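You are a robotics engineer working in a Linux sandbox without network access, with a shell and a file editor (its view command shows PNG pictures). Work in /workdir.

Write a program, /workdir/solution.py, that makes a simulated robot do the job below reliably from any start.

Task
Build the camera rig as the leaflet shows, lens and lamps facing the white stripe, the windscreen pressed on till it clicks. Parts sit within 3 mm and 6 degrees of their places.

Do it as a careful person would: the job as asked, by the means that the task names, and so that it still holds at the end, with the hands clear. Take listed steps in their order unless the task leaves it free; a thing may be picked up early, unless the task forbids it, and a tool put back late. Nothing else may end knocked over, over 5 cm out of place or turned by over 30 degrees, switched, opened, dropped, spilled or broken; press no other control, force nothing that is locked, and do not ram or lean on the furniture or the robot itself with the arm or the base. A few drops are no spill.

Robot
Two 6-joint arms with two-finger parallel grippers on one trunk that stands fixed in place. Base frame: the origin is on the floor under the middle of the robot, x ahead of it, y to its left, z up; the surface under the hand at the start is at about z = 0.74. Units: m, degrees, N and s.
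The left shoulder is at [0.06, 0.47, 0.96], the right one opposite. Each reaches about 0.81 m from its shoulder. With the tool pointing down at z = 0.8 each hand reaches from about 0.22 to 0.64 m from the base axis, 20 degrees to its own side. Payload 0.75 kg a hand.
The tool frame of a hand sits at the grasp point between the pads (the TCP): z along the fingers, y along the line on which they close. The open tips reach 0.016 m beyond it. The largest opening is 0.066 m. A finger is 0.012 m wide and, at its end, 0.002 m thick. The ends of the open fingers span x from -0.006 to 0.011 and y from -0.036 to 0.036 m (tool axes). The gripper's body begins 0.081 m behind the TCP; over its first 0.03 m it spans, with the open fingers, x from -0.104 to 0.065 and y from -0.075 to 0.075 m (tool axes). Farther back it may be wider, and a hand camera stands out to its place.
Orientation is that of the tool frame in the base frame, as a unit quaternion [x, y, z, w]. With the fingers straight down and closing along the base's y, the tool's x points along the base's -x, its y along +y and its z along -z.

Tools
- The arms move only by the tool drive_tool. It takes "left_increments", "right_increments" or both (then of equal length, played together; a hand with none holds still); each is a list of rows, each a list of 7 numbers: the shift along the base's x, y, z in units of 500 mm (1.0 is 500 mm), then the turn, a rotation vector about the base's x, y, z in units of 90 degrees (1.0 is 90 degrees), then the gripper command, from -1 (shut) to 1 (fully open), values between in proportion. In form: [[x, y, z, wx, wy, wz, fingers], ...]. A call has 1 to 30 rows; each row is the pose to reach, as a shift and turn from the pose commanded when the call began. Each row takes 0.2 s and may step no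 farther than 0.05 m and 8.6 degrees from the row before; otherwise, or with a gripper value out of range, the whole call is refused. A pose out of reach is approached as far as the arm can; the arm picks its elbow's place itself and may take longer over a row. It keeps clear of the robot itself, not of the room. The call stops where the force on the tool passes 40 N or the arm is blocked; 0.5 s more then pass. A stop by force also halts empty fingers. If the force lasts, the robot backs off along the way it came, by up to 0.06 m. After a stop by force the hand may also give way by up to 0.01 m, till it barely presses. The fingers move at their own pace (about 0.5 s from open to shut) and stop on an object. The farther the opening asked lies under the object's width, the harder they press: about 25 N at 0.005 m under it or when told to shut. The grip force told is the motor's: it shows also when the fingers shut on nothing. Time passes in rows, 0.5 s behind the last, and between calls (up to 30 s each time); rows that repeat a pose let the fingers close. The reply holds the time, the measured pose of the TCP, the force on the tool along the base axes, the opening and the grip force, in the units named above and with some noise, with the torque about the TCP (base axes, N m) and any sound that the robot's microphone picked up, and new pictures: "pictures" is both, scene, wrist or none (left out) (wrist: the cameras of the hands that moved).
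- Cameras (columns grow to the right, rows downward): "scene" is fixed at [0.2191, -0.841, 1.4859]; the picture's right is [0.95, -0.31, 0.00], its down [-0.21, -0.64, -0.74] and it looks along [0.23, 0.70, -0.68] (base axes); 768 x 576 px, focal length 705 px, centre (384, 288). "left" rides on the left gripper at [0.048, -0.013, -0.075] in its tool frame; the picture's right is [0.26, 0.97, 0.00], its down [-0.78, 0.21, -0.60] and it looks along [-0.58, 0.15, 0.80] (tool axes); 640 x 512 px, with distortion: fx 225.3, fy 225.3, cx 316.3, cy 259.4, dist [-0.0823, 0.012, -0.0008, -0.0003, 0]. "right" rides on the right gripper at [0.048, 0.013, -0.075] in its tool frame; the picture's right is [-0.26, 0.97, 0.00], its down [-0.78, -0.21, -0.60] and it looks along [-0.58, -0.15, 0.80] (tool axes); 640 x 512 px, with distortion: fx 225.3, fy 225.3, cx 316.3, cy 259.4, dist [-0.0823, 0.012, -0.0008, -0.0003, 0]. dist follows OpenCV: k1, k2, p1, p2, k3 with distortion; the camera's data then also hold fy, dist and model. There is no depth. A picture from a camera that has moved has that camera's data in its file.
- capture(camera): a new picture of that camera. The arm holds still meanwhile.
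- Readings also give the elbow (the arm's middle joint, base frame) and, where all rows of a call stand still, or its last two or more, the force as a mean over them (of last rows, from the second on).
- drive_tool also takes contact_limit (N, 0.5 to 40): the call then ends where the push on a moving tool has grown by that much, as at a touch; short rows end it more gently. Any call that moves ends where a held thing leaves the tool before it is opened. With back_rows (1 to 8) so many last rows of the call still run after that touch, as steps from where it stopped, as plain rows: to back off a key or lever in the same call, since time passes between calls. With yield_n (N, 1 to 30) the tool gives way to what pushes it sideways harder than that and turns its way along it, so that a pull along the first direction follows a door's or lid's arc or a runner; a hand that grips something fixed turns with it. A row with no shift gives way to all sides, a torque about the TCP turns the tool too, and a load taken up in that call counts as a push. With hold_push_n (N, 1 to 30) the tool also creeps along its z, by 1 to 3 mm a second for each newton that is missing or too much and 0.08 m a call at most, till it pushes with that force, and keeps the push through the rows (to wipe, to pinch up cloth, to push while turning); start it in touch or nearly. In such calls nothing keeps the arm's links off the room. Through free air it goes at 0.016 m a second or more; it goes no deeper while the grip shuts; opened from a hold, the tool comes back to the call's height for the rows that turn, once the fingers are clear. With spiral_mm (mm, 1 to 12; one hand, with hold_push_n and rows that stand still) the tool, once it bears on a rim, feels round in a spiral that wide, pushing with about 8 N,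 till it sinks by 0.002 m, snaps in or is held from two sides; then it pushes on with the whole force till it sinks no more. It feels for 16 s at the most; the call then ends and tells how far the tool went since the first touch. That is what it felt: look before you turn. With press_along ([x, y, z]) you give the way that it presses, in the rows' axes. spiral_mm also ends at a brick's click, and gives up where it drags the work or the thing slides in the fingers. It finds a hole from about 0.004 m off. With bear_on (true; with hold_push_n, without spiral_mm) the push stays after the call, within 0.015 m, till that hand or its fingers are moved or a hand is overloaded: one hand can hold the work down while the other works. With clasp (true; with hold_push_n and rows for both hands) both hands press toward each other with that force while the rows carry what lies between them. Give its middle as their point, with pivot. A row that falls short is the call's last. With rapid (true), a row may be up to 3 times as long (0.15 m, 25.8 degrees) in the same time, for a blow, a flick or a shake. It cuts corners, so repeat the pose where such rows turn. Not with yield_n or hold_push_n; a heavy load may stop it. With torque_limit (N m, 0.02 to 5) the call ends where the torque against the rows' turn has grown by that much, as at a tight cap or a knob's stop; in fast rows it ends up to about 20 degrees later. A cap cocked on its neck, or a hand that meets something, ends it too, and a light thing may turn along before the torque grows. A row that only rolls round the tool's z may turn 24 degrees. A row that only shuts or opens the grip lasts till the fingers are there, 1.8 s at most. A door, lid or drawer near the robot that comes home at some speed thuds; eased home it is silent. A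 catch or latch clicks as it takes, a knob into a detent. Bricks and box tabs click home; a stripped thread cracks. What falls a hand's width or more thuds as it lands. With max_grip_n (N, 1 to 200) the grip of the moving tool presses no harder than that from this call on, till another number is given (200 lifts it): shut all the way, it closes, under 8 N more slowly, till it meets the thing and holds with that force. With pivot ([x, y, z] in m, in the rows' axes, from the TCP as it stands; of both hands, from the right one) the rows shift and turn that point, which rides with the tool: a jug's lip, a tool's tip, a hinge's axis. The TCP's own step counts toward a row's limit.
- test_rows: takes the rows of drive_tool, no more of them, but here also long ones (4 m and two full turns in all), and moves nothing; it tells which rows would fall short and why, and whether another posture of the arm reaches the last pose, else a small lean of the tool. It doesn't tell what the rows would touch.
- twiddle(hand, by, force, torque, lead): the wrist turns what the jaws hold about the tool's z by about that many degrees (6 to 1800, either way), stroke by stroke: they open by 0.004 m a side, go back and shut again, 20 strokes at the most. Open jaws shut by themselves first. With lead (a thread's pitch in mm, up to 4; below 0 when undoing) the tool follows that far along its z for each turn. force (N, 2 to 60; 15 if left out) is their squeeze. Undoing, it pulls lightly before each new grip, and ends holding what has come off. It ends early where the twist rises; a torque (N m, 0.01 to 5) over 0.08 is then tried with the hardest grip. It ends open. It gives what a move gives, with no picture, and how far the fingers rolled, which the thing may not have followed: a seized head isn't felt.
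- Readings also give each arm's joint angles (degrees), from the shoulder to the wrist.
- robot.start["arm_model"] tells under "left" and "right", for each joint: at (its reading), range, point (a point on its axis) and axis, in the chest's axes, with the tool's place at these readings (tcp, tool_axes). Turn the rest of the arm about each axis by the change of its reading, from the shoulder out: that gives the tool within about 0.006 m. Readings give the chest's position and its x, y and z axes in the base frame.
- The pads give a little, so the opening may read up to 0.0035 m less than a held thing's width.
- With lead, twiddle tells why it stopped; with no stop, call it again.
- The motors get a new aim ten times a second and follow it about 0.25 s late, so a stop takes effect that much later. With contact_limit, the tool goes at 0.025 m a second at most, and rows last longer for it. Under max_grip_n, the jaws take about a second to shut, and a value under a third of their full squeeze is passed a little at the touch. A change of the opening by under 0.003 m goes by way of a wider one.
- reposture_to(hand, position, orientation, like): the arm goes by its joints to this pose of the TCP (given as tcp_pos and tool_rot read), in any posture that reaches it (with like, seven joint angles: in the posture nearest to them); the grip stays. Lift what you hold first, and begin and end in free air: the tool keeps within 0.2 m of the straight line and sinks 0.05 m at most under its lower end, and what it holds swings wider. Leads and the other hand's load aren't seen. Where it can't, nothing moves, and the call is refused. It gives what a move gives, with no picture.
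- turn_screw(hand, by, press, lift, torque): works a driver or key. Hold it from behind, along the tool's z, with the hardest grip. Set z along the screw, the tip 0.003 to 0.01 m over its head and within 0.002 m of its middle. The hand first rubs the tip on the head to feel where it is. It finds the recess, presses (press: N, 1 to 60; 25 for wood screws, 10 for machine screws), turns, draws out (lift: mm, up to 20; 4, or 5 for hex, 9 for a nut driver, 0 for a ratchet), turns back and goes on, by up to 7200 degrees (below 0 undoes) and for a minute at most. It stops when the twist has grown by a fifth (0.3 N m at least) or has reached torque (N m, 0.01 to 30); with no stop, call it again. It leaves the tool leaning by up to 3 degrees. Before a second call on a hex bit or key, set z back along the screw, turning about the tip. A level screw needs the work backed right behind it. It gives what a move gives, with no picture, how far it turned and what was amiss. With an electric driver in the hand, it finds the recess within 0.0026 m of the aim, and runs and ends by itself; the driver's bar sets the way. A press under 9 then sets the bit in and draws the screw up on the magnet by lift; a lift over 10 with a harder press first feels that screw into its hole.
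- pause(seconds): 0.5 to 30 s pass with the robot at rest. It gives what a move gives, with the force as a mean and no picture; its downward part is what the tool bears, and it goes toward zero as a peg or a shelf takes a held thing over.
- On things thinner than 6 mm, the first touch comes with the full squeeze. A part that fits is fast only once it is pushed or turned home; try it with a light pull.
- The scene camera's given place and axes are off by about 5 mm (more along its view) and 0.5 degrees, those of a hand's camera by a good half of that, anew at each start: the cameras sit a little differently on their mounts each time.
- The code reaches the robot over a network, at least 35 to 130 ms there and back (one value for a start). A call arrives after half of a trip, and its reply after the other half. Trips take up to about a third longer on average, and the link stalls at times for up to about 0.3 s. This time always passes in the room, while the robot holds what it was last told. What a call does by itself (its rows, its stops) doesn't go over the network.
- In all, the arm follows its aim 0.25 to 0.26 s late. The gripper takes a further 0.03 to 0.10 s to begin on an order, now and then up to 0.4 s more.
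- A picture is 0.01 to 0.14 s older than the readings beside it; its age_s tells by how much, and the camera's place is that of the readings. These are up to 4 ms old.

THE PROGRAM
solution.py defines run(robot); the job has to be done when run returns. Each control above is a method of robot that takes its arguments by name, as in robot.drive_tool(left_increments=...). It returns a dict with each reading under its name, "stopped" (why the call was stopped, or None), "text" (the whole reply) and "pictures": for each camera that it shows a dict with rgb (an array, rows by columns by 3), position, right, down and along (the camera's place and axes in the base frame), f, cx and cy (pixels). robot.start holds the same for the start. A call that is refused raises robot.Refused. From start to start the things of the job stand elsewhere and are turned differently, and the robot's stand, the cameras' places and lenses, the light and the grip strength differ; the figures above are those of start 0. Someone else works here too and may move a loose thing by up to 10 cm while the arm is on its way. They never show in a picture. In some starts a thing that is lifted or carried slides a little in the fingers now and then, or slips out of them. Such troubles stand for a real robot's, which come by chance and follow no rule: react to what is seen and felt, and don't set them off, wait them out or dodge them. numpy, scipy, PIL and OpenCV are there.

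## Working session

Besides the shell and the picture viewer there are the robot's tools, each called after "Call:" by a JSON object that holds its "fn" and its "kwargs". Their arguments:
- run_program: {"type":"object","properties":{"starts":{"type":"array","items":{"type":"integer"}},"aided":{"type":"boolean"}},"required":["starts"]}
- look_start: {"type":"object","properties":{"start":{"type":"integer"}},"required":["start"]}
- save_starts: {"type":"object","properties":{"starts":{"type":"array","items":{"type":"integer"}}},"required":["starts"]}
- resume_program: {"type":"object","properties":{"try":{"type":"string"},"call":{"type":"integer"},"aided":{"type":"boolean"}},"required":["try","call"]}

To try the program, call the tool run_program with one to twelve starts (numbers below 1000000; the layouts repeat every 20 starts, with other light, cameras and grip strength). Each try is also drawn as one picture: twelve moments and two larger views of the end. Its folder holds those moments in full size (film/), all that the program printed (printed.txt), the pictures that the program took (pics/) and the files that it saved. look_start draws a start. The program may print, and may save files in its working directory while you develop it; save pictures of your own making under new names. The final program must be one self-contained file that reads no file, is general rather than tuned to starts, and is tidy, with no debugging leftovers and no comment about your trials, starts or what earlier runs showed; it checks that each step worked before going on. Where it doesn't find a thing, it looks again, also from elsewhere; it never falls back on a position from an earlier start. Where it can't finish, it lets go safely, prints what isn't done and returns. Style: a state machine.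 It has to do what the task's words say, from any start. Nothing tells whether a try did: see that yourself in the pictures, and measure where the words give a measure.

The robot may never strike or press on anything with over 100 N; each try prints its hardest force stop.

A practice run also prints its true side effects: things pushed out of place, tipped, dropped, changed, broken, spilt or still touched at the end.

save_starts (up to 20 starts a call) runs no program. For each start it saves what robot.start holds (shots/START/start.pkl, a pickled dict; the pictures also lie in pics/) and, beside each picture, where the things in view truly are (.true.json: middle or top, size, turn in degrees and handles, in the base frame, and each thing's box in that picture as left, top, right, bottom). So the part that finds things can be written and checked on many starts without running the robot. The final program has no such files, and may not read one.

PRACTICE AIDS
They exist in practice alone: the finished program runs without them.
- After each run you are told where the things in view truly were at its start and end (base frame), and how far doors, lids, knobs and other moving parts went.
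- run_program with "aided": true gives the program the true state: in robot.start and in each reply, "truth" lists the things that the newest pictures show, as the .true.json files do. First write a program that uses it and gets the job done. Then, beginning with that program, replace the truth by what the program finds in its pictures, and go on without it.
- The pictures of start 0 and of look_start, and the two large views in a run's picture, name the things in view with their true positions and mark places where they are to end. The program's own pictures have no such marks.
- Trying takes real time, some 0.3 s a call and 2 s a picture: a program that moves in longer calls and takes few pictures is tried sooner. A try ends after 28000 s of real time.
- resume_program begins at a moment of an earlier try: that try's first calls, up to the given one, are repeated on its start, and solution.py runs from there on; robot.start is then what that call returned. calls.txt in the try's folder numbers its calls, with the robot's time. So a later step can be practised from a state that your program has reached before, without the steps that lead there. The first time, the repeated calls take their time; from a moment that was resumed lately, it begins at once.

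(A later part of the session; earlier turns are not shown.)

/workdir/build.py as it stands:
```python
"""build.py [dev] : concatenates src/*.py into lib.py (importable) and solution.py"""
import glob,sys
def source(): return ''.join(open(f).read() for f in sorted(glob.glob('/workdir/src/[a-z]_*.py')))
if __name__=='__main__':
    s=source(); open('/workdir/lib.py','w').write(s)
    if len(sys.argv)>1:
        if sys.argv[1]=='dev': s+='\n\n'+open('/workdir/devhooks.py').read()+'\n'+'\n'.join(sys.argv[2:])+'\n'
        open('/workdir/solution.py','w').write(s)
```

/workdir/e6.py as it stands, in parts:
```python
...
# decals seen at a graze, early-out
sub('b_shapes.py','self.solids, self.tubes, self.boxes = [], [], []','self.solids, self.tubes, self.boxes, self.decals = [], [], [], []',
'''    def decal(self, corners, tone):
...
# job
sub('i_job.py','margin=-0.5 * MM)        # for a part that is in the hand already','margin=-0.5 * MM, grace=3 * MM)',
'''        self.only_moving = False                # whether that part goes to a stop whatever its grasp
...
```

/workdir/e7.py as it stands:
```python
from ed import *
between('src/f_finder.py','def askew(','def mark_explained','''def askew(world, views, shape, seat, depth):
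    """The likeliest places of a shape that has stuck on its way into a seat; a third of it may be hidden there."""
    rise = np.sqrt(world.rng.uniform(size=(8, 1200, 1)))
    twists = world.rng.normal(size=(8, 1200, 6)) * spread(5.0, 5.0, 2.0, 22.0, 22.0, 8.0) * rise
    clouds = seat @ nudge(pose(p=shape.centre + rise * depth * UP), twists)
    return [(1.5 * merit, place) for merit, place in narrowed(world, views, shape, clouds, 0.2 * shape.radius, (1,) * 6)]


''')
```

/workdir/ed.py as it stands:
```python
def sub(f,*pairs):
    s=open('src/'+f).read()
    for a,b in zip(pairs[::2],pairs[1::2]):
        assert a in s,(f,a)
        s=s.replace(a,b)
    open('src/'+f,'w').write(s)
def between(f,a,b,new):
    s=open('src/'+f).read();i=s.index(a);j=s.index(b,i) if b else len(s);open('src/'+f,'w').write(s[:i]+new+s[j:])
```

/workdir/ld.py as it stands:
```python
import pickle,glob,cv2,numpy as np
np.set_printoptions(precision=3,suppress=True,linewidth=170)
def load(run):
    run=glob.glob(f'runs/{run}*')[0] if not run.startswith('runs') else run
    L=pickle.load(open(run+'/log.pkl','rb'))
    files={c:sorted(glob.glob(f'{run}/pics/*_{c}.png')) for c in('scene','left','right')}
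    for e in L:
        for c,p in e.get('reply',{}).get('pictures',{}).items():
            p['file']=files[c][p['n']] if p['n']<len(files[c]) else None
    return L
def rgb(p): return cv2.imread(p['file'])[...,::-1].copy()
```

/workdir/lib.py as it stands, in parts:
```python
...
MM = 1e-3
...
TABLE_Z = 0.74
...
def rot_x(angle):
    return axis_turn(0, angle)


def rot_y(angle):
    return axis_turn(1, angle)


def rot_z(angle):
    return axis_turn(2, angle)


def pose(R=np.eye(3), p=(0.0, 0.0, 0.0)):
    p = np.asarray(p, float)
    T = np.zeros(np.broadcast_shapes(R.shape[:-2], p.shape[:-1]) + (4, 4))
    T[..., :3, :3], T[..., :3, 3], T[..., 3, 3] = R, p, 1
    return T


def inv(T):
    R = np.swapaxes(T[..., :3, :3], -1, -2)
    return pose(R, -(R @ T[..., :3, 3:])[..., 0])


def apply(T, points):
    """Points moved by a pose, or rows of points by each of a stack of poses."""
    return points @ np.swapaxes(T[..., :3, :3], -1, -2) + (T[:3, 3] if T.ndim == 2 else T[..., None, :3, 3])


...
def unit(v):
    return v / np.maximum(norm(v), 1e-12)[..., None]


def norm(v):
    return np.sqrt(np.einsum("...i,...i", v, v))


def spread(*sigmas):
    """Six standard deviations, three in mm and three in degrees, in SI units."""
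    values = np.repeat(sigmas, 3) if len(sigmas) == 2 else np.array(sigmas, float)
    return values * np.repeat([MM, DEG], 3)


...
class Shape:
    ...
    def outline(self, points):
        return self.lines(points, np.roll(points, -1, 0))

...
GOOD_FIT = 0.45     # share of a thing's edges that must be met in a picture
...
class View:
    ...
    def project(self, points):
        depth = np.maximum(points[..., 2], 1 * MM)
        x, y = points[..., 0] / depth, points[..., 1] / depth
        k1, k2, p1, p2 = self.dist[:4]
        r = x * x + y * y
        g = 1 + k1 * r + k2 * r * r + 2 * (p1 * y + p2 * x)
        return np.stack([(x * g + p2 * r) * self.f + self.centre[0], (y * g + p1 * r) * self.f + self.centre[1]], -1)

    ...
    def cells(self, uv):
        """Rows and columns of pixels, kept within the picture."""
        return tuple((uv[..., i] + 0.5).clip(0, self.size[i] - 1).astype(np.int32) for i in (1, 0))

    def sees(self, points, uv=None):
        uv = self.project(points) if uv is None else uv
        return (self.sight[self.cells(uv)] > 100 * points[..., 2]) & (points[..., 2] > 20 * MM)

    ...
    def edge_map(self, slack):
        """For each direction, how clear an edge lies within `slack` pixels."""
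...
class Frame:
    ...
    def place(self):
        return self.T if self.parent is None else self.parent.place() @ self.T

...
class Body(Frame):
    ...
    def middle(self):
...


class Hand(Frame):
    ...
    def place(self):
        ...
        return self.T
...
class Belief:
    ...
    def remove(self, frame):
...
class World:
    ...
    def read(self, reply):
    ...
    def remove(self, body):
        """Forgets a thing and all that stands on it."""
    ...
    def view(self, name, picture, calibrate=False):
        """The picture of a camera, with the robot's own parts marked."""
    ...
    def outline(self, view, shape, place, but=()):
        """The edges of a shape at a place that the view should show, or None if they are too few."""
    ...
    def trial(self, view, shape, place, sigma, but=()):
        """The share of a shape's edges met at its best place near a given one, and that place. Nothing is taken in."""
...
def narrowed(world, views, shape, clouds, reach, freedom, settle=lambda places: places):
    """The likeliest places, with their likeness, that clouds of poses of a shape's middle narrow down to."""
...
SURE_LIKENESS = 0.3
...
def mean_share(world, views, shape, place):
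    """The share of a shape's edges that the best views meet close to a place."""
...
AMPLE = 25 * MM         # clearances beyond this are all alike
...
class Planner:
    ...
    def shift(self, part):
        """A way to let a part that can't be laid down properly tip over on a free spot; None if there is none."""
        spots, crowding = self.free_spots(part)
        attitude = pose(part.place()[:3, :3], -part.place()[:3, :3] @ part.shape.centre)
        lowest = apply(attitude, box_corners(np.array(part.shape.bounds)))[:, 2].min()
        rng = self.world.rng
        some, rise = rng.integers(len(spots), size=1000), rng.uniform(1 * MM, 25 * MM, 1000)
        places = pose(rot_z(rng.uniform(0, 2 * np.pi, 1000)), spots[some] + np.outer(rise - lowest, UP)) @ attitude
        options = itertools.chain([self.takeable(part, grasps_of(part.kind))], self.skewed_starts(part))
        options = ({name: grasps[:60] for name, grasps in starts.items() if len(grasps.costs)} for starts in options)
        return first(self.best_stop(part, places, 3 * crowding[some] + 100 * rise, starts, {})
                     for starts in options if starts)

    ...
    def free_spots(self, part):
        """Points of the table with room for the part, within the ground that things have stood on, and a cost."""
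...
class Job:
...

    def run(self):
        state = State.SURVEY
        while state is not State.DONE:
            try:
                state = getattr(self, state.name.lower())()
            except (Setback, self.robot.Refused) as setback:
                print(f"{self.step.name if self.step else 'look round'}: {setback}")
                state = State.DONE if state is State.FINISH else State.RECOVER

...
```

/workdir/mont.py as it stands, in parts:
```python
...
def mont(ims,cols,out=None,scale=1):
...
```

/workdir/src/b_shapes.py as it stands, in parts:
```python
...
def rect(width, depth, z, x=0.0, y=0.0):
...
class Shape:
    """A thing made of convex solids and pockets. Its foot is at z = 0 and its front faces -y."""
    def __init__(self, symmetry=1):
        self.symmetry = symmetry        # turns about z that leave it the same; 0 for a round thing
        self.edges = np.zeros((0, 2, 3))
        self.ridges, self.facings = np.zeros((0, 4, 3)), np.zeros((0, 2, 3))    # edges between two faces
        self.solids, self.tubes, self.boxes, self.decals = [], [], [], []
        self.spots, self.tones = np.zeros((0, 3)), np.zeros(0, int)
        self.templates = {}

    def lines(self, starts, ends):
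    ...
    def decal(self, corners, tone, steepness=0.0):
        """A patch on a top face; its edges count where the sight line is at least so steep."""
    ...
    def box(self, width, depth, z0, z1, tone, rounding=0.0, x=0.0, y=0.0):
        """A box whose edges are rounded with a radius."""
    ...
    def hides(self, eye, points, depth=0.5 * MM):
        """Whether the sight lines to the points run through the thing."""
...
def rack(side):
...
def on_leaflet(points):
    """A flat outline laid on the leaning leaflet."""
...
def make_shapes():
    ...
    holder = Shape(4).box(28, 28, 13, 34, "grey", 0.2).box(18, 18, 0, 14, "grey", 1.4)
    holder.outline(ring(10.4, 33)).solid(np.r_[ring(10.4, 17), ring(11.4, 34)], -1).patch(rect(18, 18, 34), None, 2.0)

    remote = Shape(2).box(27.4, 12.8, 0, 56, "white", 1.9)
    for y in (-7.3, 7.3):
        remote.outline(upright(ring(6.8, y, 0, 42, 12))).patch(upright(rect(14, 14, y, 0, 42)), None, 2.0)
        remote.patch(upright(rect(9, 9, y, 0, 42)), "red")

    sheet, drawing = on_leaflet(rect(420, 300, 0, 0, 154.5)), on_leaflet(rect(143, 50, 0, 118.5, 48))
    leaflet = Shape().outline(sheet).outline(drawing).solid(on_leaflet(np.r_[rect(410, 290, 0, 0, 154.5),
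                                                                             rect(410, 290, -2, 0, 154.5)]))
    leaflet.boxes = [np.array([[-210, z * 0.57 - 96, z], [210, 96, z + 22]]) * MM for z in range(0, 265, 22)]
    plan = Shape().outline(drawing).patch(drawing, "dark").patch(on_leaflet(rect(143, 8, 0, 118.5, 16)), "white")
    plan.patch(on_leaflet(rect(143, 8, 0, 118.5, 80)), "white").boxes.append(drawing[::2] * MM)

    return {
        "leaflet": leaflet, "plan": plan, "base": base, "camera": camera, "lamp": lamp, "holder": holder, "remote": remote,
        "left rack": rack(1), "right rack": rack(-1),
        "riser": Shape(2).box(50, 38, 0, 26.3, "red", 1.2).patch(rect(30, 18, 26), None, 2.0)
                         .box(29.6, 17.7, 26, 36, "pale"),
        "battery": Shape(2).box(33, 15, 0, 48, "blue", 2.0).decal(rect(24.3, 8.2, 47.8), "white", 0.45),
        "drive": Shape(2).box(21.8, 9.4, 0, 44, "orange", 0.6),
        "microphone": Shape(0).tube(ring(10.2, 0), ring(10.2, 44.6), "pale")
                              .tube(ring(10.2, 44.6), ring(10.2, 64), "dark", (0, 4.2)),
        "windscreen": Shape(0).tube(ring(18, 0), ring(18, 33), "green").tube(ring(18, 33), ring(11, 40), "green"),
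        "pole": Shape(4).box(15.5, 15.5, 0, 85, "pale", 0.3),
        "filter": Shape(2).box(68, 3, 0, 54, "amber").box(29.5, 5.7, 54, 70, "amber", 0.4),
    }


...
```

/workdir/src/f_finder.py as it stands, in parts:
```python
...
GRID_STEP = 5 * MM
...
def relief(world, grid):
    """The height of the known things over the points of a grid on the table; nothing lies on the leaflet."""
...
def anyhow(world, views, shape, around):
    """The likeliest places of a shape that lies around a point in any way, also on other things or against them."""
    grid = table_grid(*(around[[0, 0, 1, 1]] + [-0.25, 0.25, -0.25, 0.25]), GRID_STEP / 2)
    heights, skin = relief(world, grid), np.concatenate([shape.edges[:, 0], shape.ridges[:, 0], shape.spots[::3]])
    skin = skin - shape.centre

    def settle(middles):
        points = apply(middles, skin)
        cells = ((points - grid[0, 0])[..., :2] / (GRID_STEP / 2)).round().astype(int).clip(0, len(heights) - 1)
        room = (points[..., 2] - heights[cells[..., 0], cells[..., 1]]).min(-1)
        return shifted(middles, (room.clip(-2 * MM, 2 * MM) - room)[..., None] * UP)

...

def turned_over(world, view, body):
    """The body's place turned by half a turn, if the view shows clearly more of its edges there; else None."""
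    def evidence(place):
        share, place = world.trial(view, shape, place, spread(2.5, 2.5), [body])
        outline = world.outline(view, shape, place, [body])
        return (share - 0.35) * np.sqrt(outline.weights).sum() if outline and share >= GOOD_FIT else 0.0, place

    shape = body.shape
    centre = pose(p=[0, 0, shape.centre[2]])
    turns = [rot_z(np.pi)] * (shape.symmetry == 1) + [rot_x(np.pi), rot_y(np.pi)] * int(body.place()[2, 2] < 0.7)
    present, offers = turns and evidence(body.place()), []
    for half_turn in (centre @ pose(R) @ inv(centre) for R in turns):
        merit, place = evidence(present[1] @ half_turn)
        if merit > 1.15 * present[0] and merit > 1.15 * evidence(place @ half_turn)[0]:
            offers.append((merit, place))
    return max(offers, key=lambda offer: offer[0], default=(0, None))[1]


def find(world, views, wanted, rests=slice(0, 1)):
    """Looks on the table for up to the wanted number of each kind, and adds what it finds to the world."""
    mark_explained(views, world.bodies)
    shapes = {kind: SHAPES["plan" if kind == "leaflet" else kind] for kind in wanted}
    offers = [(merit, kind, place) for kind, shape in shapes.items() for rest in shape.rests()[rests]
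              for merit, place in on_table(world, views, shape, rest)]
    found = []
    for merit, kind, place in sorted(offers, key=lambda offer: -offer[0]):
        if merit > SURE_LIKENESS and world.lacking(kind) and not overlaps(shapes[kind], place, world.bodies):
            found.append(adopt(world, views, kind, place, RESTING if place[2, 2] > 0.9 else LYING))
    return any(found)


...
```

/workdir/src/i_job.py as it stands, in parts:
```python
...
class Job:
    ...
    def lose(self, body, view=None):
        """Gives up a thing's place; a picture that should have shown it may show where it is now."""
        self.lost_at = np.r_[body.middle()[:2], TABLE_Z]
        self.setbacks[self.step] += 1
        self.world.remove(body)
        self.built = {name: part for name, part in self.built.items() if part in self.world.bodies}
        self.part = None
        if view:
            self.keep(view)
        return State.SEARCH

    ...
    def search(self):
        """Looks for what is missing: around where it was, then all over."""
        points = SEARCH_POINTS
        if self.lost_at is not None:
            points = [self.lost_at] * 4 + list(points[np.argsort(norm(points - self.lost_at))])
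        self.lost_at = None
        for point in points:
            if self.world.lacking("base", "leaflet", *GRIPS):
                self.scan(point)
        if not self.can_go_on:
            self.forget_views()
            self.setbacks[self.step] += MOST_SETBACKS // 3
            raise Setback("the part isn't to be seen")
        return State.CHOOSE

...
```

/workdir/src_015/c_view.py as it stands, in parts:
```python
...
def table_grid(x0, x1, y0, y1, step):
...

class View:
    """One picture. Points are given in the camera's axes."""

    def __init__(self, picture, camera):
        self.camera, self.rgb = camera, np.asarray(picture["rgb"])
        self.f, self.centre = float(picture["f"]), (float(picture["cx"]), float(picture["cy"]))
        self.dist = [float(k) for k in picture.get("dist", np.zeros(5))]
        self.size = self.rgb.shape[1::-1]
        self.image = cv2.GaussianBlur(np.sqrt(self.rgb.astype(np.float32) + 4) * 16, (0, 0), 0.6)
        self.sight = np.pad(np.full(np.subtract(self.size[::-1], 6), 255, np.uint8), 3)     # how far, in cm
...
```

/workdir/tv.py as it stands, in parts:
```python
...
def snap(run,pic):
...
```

```bash
cd /workdir && export OMP_NUM_THREADS=1 OPENBLAS_NUM_THREADS=1 && sed -i "s#'src/f_finder.py'#'f_finder.py'#" e7.py && python e7.py && python t12.py
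```

```text
['r85', 'r86'] 0.8s [('0.48 0.53', [-20.0, 7.0, 36.0, 13.0, 40.0, -2.0])]
['r85', 'r86'] 0.3s [('0.49 0.78', [-20.0, 1.0, 35.0, -59.0, 1.0, -169.0])]
['r85', 'r86', 'r87'] 1.0s [('0.48 0.75', [-20.0, 0.0, 34.0, 2.0, 39.0, -0.0])]
['r85', 'r86', 'r87'] 0.7s [('0.45 0.79', [-18.0, -0.0, 34.0, 1.0, 37.0, -0.0])]
['r86', 'r87', 'r88'] 1.1s [('0.28 0.43', [-7.0, -6.0, 16.0, 3.0, 9.0, 179.0])]
['r86', 'r87', 'r88'] 0.7s [('0.27 0.44', [-6.0, -7.0, 18.0, -6.0, 6.0, 1.0])]
```

```bash
cd /workdir && export OMP_NUM_THREADS=1 OPENBLAS_NUM_THREADS=1 && cat > e8.py <<'E'
from ed import *
sub('i_job.py','''        self.lost_at = np.r_[body.middle()[:2], TABLE_Z]
        self.setbacks[self.step] += 1
        self.world.remove(body)
''','''        middle = body.middle()
        self.setbacks[self.step] += 1
        self.world.remove(body)
        beneath = relief(self.world, grid_around(middle, 0.04, GRID_STEP)).max()
        self.lost_at = np.r_[middle[:2], min(beneath, middle[2])]
''','''            points = [self.lost_at] * 4 + list(points[np.argsort(norm(points - self.lost_at))])
''','''            below = np.r_[self.lost_at[:2], TABLE_Z]
            points = [self.lost_at, self.lost_at, below, below, *points[np.argsort(norm(points - below))]]
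''')
sub('f_finder.py','''    grid = table_grid(*(around[[0, 0, 1, 1]] + [-0.25, 0.25, -0.25, 0.25]), GRID_STEP / 2)
''','''    grid = grid_around(around, 0.25, GRID_STEP / 2)
''')
sub('c_view.py','''class View:
''','''def grid_around(point, reach, step):
    return table_grid(point[0] - reach, point[0] + reach, point[1] - reach, point[1] + reach, step)


class View:
''')
E
python e8.py; python - <<'E'
from tv import *
for n in ['r76','r77','r78','r79','r80','r81']:
    d=snap('016_start45',n);W,v,b=d['world'],d['view'],d['part']
    print(n,b.place()[2,:3].round(1),[turned_over(W,v,b) is not None for _ in range(3)])
for n in ['l107','l108','l109']:
    d=snap('016_start45',n);W,v,b=d['world'],d['view'],d['part']
    o=W.outline(v,b.shape,b.place(),[b]);print(n,o and len(o.points),W.trial(v,b.shape,b.place(),spread(3,4),[b])[0])
E
python sv.py 016_start45 300 2 l107 l108 r76 r77
```

```text
r76 [-0.  1. -0.] [True, False, True]
r77 [ 0.  1. -0.] [False, False, False]
r78 [-0.  1.  0.] [False, False, False]
r79 [ 0.  1. -0.] [False, False, False]
r80 [-0.  1.  0.] [True, True, True]
r81 [-0.  -1.  -0.1] [False, False, False]
l107 111 0.6933925878029805
l108 72 0.9301816422405959
l109 72 0.8073939252617884
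```

View /workdir/v/a.png

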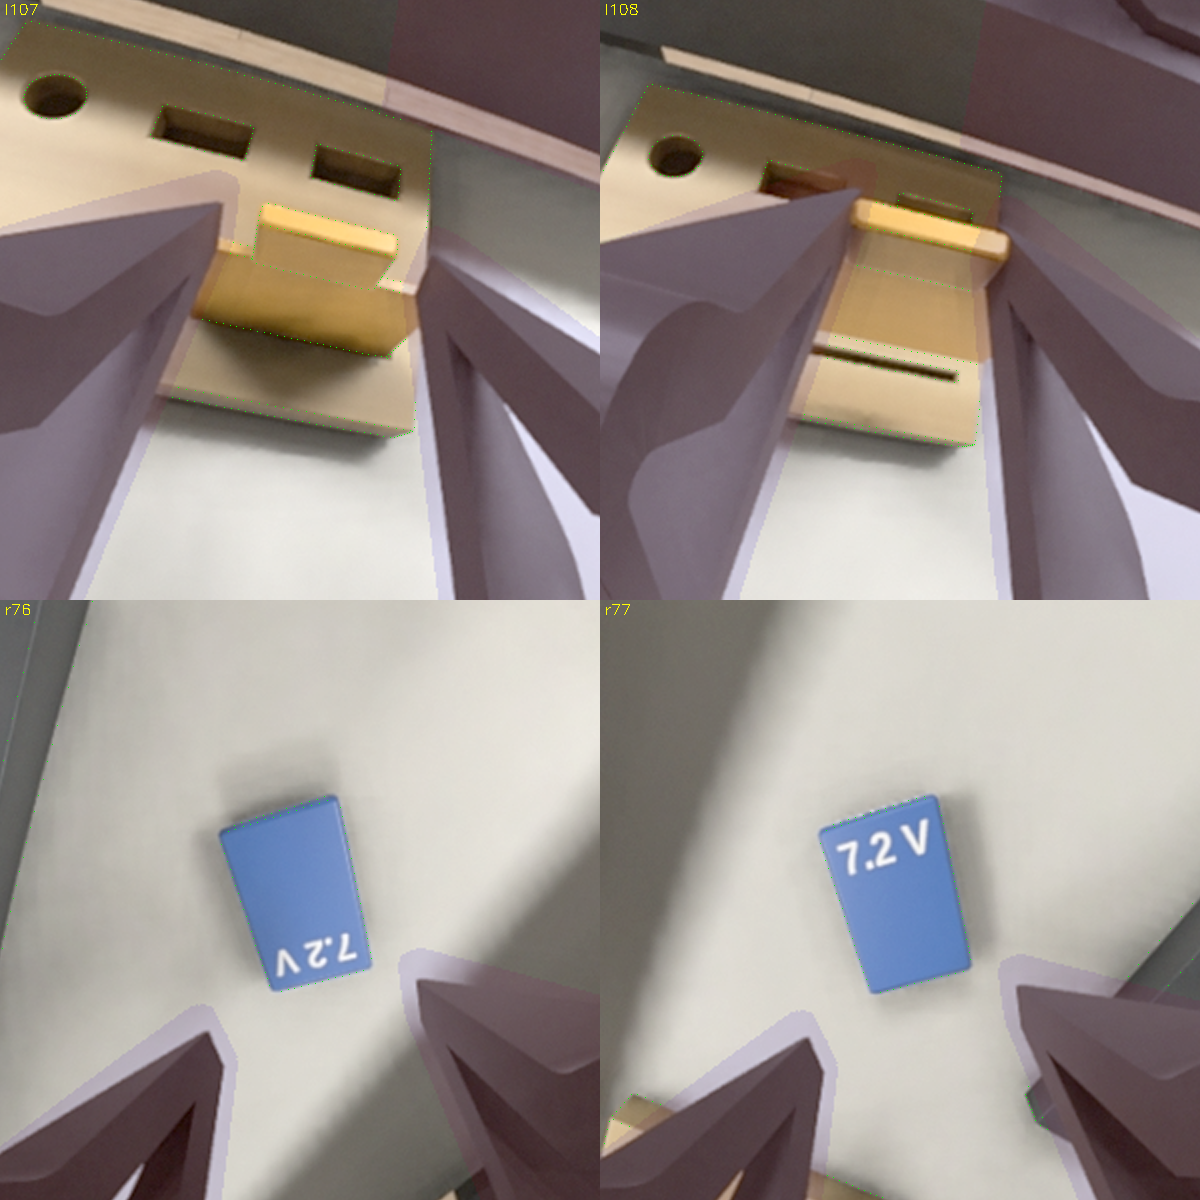

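```bash
cd /workdir && export OMP_NUM_THREADS=1 OPENBLAS_NUM_THREADS=1 && cat > t13.py <<'E'
from tv import *
# rectify the wide faces of batteries
ims=[]
for run in ['016_start45','016_start53','016_start48']:
  n=0
  for f in sorted(glob.glob(f'/tmp/snap/{run}/[lr]*.pkl')):
    if 'log' in f: continue
    pic=os.path.basename(f)[:-4]
    if not [l for l in open(f'runs/{run}/trace.txt') if f'see {pic} tool' in l and 'bat' in l.split('|')[1]]: continue
    d=snap(run,pic);W,v,b=d['world'],d['view'],d['part']
    if b is None or b.kind!='battery': continue
    T=inv(v.camera.place())@b.place();eye=unit(inv(T)[:3,3]-b.shape.centre)
    if abs(eye[1])<.35: continue
    s=np.sign(eye[1]);x,z=np.meshgrid(np.arange(-20,20,.25),np.arange(52,-4,-.25));P=np.stack([-s*x,s*7.5+0*x,z],-1)*MM
    uv=v.project(apply(T,P)).astype(np.float32);im=cv2.remap(v.rgb[...,::-1],uv,None,cv2.INTER_CUBIC);cv2.putText(im,pic,(2,12),0,.4,(0,255,255));ims.append(im);n+=1
    if n>7: break
mont(ims,8,'v/a.png')
E
python t13.py
```

```text
(no output)
```

View /workdir/v/a.png

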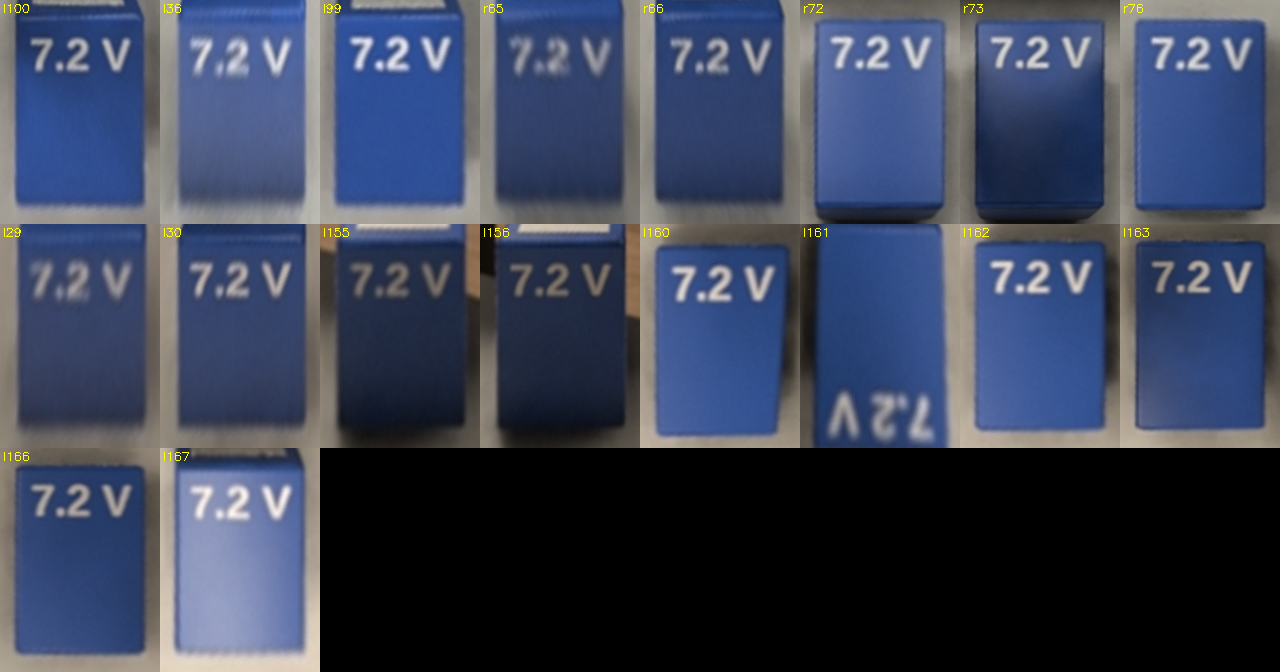

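```bash
cd /workdir && export OMP_NUM_THREADS=1 OPENBLAS_NUM_THREADS=1 && cat > e9.py <<'E'
from ed import *
sub('b_shapes.py','''        self.spots, self.tones = np.zeros((0, 3)), np.zeros(0, int)
''','''        self.spots, self.tones = np.zeros((0, 3)), np.zeros(0, int)
        self.lettering = np.zeros((0, 3))       # points just under printed letters
''','''    sheet, drawing = on_leaflet(''','''    battery = Shape(2).box(33, 15, 0, 48, "blue", 2.0).decal(rect(24.3, 8.2, 47.8), "white", 0.45)
    battery.lettering = np.array(list(itertools.product(np.linspace(-11, 11, 12), (-6.72, 6.72), (36, 38.5, 41)))) * MM

    sheet, drawing = on_leaflet(''','''        "battery": Shape(2).box(33, 15, 0, 48, "blue", 2.0).decal(rect(24.3, 8.2, 47.8), "white", 0.45),
''','','''        "leaflet": leaflet, "plan": plan, "base": base, "camera": camera, "lamp": lamp, "holder": holder, "remote": remote,
        "left rack": rack(1), "right rack": rack(-1),
''','''        "leaflet": leaflet, "plan": plan, "base": base, "left rack": rack(1), "right rack": rack(-1),
        "camera": camera, "lamp": lamp, "holder": holder, "remote": remote, "battery": battery,
''')
between('f_finder.py','def turned_over(','def find(world','''def lettering_shown(view, shape, place):
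    """By how many points the view shows more print than blank where the shape should bear letters."""
    T = inv(view.camera.place()) @ place
    points = apply(T, shape.lettering[~shape.hides(inv(T)[:3, 3], shape.lettering)])
    rows, columns = view.cells(view.project(points[view.sees(points)]))
    return (view.edge_map(1)[:, rows, columns].max(0) / 255 - 0.3).sum()


def turned_over(world, view, body):
    """The body's place turned by half a turn, if the view shows clearly more of it there; else None."""
    def evidence(place):
        share, place = world.trial(view, shape, place, spread(2.5, 2.5), [body])
        outline = world.outline(view, shape, place, [body])
        if not outline or share < GOOD_FIT:
            return 0.0, place
        return (share - 0.35) * np.sqrt(outline.weights).sum() + lettering_shown(view, shape, place), place

    shape = body.shape
    centre = pose(p=[0, 0, shape.centre[2]])
    turns = [rot_z(np.pi)] * (shape.symmetry == 1)
    if body.place()[2, 2] < 0.7 or len(shape.lettering):
        turns += [rot_x(np.pi), rot_y(np.pi)]
    present, offers = turns and evidence(body.place()), []
    for half_turn in (centre @ pose(R) @ inv(centre) for R in turns):
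        merit, place = evidence(present[1] @ half_turn)
        if merit > 1.15 * max(present[0], 0) and merit > 1.15 * evidence(place @ half_turn)[0]:
            offers.append((merit, place))
    return max(offers, key=lambda offer: offer[0], default=(0, None))[1]


''')
E
python e9.py; cat > t13.py <<'E'
from tv import *
import sys
for run in sys.argv[1:]:
  out=[]
  L=open(f'runs/{run}/trace.txt').read().split('\n')
  for i,l in enumerate(L):
    if ' see ' in l and 'tool' in l and 'bat' in l.split('|')[1] and '==' in L[i-2]+L[i-3]:
        pic=l.split()[3]
        if not os.path.exists(f'/tmp/snap/{run}/{pic}.pkl'): continue
        d=snap(run,pic);W,v,b=d['world'],d['view'],d['part']
        if b is None or b.kind!='battery': continue
        sh=b.shape;c=pose(p=sh.centre);F=c@pose(rot_x(np.pi))@inv(c);T=b.place();ev=[]
        for P in(T,T@F):
            s,p=W.trial(v,sh,P,spread(2.5,2.5),[b]);o=W.outline(v,sh,p,[b]);ev.append('%.0f%+.0f'%((s-.35)*np.sqrt(o.weights).sum(),lettering_shown(v,sh,p)))
        r=sum(turned_over(W,v,b) is not None for _ in range(2));b.parent=None;b.T=T@F;r2=sum(turned_over(W,v,b) is not None for _ in range(2))
        out.append(f'{pic}(up{T[2,2]:.0f}) {ev[0]}|{ev[1]} {r}{r2};')
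  print(run,*out)
E
python t13.py 016_start45 016_start48 016_start53 016_start59
```

```text
016_start45 l35(up1) 39+0|26+0 02; r61(up1) 36+0|24+0 02; l93(up1) 28+0|14+0 02; r65(up1) 37+8|26+0 02; r72(up0) 28+11|28-11 02; r76(up-0) 20+10|20-11 02; r77(up-0) 22-11|22+10 20; r78(up0) 21+10|21-11 02; r79(up-0) 22-11|22+9 20; r80(up0) 19+10|20-11 02; r81(up-0) 22-11|22+9 20; l99(up0) 38+10|27-11 02;
016_start48 l47(up1) 35+0|22+0 02; l148(up1) 34+0|22+0 02; l155(up1) 35+10|20-2 02; l160(up-0) 19+10|19-11 02; l161(up0) 23-11|27+10 20; l162(up-0) 26+11|26-11 02; l167(up0) 38+9|27-9 02;
016_start53 l29(up1) 38+8|27+0 02; r35(up-1) 18+0|46+0 20; l34(up1) 32+0|21+0 02;
016_start59 r47(up1) 40+9|28-8 02; l29(up1) 35+0|24+0 02; l34(up1) 36+8|26+0 02; r110(up-0) 24+10|24-11 02;
```

```bash
cd /workdir && export OMP_NUM_THREADS=1 OPENBLAS_NUM_THREADS=1; awk 'length>120{print FILENAME":"FNR": "$0}' src/*.py; cat mv.py; ls runs
```

```text
src/c_view.py:176:         for slack, step in ((7, 7), (7, 7), (3, 3), (3, 3), (1, 1.5), (1, 0.8))[0 if doubt > 6 else 2 if doubt > 2 else 4:]:
src/f_finder.py:188:     return [(1.5 * merit, place) for merit, place in narrowed(world, views, shape, clouds, 0.2 * shape.radius, (1,) * 6)]
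src/f_finder.py:276:     offers = [(mean_share(world, views, shape, place), merit, place) for merit, place in places if merit > SURE_LIKENESS]
src/g_planner.py:65: SHALLOW = ((0, 0), (3, 0.3), (6, 0.6), (8, 1.8), (10, 3))   # how far the pads may stay short of such a point, and the cost
src/g_planner.py:404:             excused = np.maximum(AMPLE - ends[0] - 0.3 * norm(tcp - tcp[0]), AMPLE - ends[1] - 0.3 * norm(tcp - tcp[-1]))
import sys,pickle,numpy as np,glob
for d in sorted(sum((glob.glob('runs/%s*'%a) for a in sys.argv[1:]),[])):
    try: log=pickle.load(open(d+'/log.pkl','rb'))
    except Exception as e: continue
    seen={}; out=[]; prev=0
    for i,e in enumerate(log):
        r=e.get('reply')
        if not r or not r.get('truth'): continue
        for t in r['truth']:
            n=t['name']; p=np.array(t['centre']); old=seen.setdefault(n,[])
            if i and old and min(np.linalg.norm(p-o) for o in old)>0.012 and t['foot_top_z'][0]<0.7425:
                dist=min(np.linalg.norm(np.array(r[h+'_tcp_pos'])-p) for h in('left','right'))
                out.append('  %s call %d->%d t %.0f %s tilt %s tcp dist %.2f'%(n,prev,i,r['clock'],p,t['tilt'],dist))
            old.append(p)
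        prev=i
    print('##',d,*out[:6],sep='\n' if out else ' ')
002_start1
003_start0
004_start14
005_start14
006_start14
007_start14
007_start27
008_start14
009_start20
009_start21
009_start23
009_start25
009_start27
009_start29
009_start31
009_start33
009_start36
009_start38
010_start43
011_start63
012_start63
013_start63
014_start40
014_start41
014_start47
015_start42
015_start44
015_start58
016_start45
016_start46
016_start48
016_start50
016_start53
016_start59
```

```bash
cd /workdir && export OMP_NUM_THREADS=1 OPENBLAS_NUM_THREADS=1 && cat > e10.py <<'E'
from ed import *
sub('c_view.py','''        for slack, step in ((7, 7), (7, 7), (3, 3), (3, 3), (1, 1.5), (1, 0.8))[0 if doubt > 6 else 2 if doubt > 2 else 4:]:
''','''        for slack, step in [(7, 7)] * 2 * int(doubt > 6) + [(3, 3)] * 2 * int(doubt > 2) + [(1, 1.5), (1, 0.8)]:
''')
sub('f_finder.py','''    return [(1.5 * merit, place) for merit, place in narrowed(world, views, shape, clouds, 0.2 * shape.radius, (1,) * 6)]
''','''    offers = narrowed(world, views, shape, clouds, 0.2 * shape.radius, (1,) * 6)
    return [(1.5 * merit, place) for merit, place in offers]
''','''    offers = [(mean_share(world, views, shape, place), merit, place) for merit, place in places if merit > SURE_LIKENESS]
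''','''    offers = [(mean_share(world, views, shape, place), merit, place)
              for merit, place in places if merit > SURE_LIKENESS]
''')
sub('g_planner.py','''SHALLOW = ((0, 0), (3, 0.3), (6, 0.6), (8, 1.8), (10, 3))   # how far the pads may stay short of such a point, and the cost
''','''SHALLOW = ((0, 0), (3, 0.3), (6, 0.6), (8, 1.8), (10, 3))   # by how much the pads may stay short, and the cost
''','''            excused = np.maximum(AMPLE - ends[0] - 0.3 * norm(tcp - tcp[0]), AMPLE - ends[1] - 0.3 * norm(tcp - tcp[-1]))
''','''            excused = AMPLE - (ends + 0.3 * norm(tcp[:, None] - tcp[[0, -1]])).min(1)
''','''        spots, crowding = self.free_spots(part)
        attitude''','''        spots, crowding = self.free_spots(part)
        if not len(spots):
            return None
        attitude''')
sub('i_job.py','''            except (Setback, self.robot.Refused) as setback:
                print(f"{self.step.name if self.step else 'look round'}: {setback}")
''','''            except (Setback, self.robot.Refused, ValueError) as setback:
                print(f"{self.step.name if self.step else 'look round'}: {setback}")
''')
sub('i_job.py','''    def run(self):
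        state''','''    def run(self):
        """A setback, a refused call or a fit that breaks down leads to recovery."""
        state''')
E
python e10.py && python build.py && python mv.py 014 015 | cut -c1-150; python -m pyflakes lib.py 2>&1 | head
```

```text
##
runs/014_start40
  shutter remote call 31->32 t 102 [ 0.511 -0.398  0.769] tilt 3 tcp dist 0.02
  parts block call 51->52 t 139 [ 0.374 -0.35   0.749] tilt 0 tcp dist 0.31
  blue battery call 307->308 t 578 [0.329 0.019 0.764] tilt 0 tcp dist 0.02
##
runs/014_start41
  shutter remote call 30->31 t 103 [0.266 0.04  0.768] tilt 1 tcp dist 0.02
  video camera call 110->111 t 225 [ 0.323 -0.036  0.774] tilt 1 tcp dist 0.05
  parts block call 350->351 t 652 [ 0.314 -0.212  0.749] tilt 0 tcp dist 0.27
##
runs/014_start47
  parts block call 2->3 t 9 [ 0.292 -0.122  0.749] tilt 0 tcp dist 0.33
  panel lamp call 16->17 t 72 [ 0.471 -0.295  0.777] tilt 0 tcp dist 0.04
  panel lamp call 30->31 t 108 [0.352 0.021 0.777] tilt 1 tcp dist 0.02
  video camera call 67->68 t 182 [0.279 0.191 0.773] tilt 0 tcp dist 0.10
##
runs/015_start42
  camera riser call 19->20 t 92 [0.311 0.042 0.759] tilt 1 tcp dist 0.01
  panel lamp call 240->241 t 498 [ 0.308 -0.118  0.777] tilt 0 tcp dist 0.02
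##
runs/015_start44
  parts block call 5->6 t 16 [ 0.381 -0.334  0.749] tilt 0 tcp dist 0.30
  panel lamp call 207->208 t 401 [ 0.568 -0.168  0.758] tilt 90 tcp dist 0.16
##
runs/015_start58
  parts block call 6->7 t 42 [0.308 0.277 0.749] tilt 0 tcp dist 0.33
  memory drive call 62->63 t 153 [0.345 0.022 0.762] tilt 1 tcp dist 0.03
python3.13: No module named pyflakes
```

```bash
cd /workdir && python build.py dev "MAX_CLOCK=1600" && cp -r src src_017
```

```text
(no output)
```

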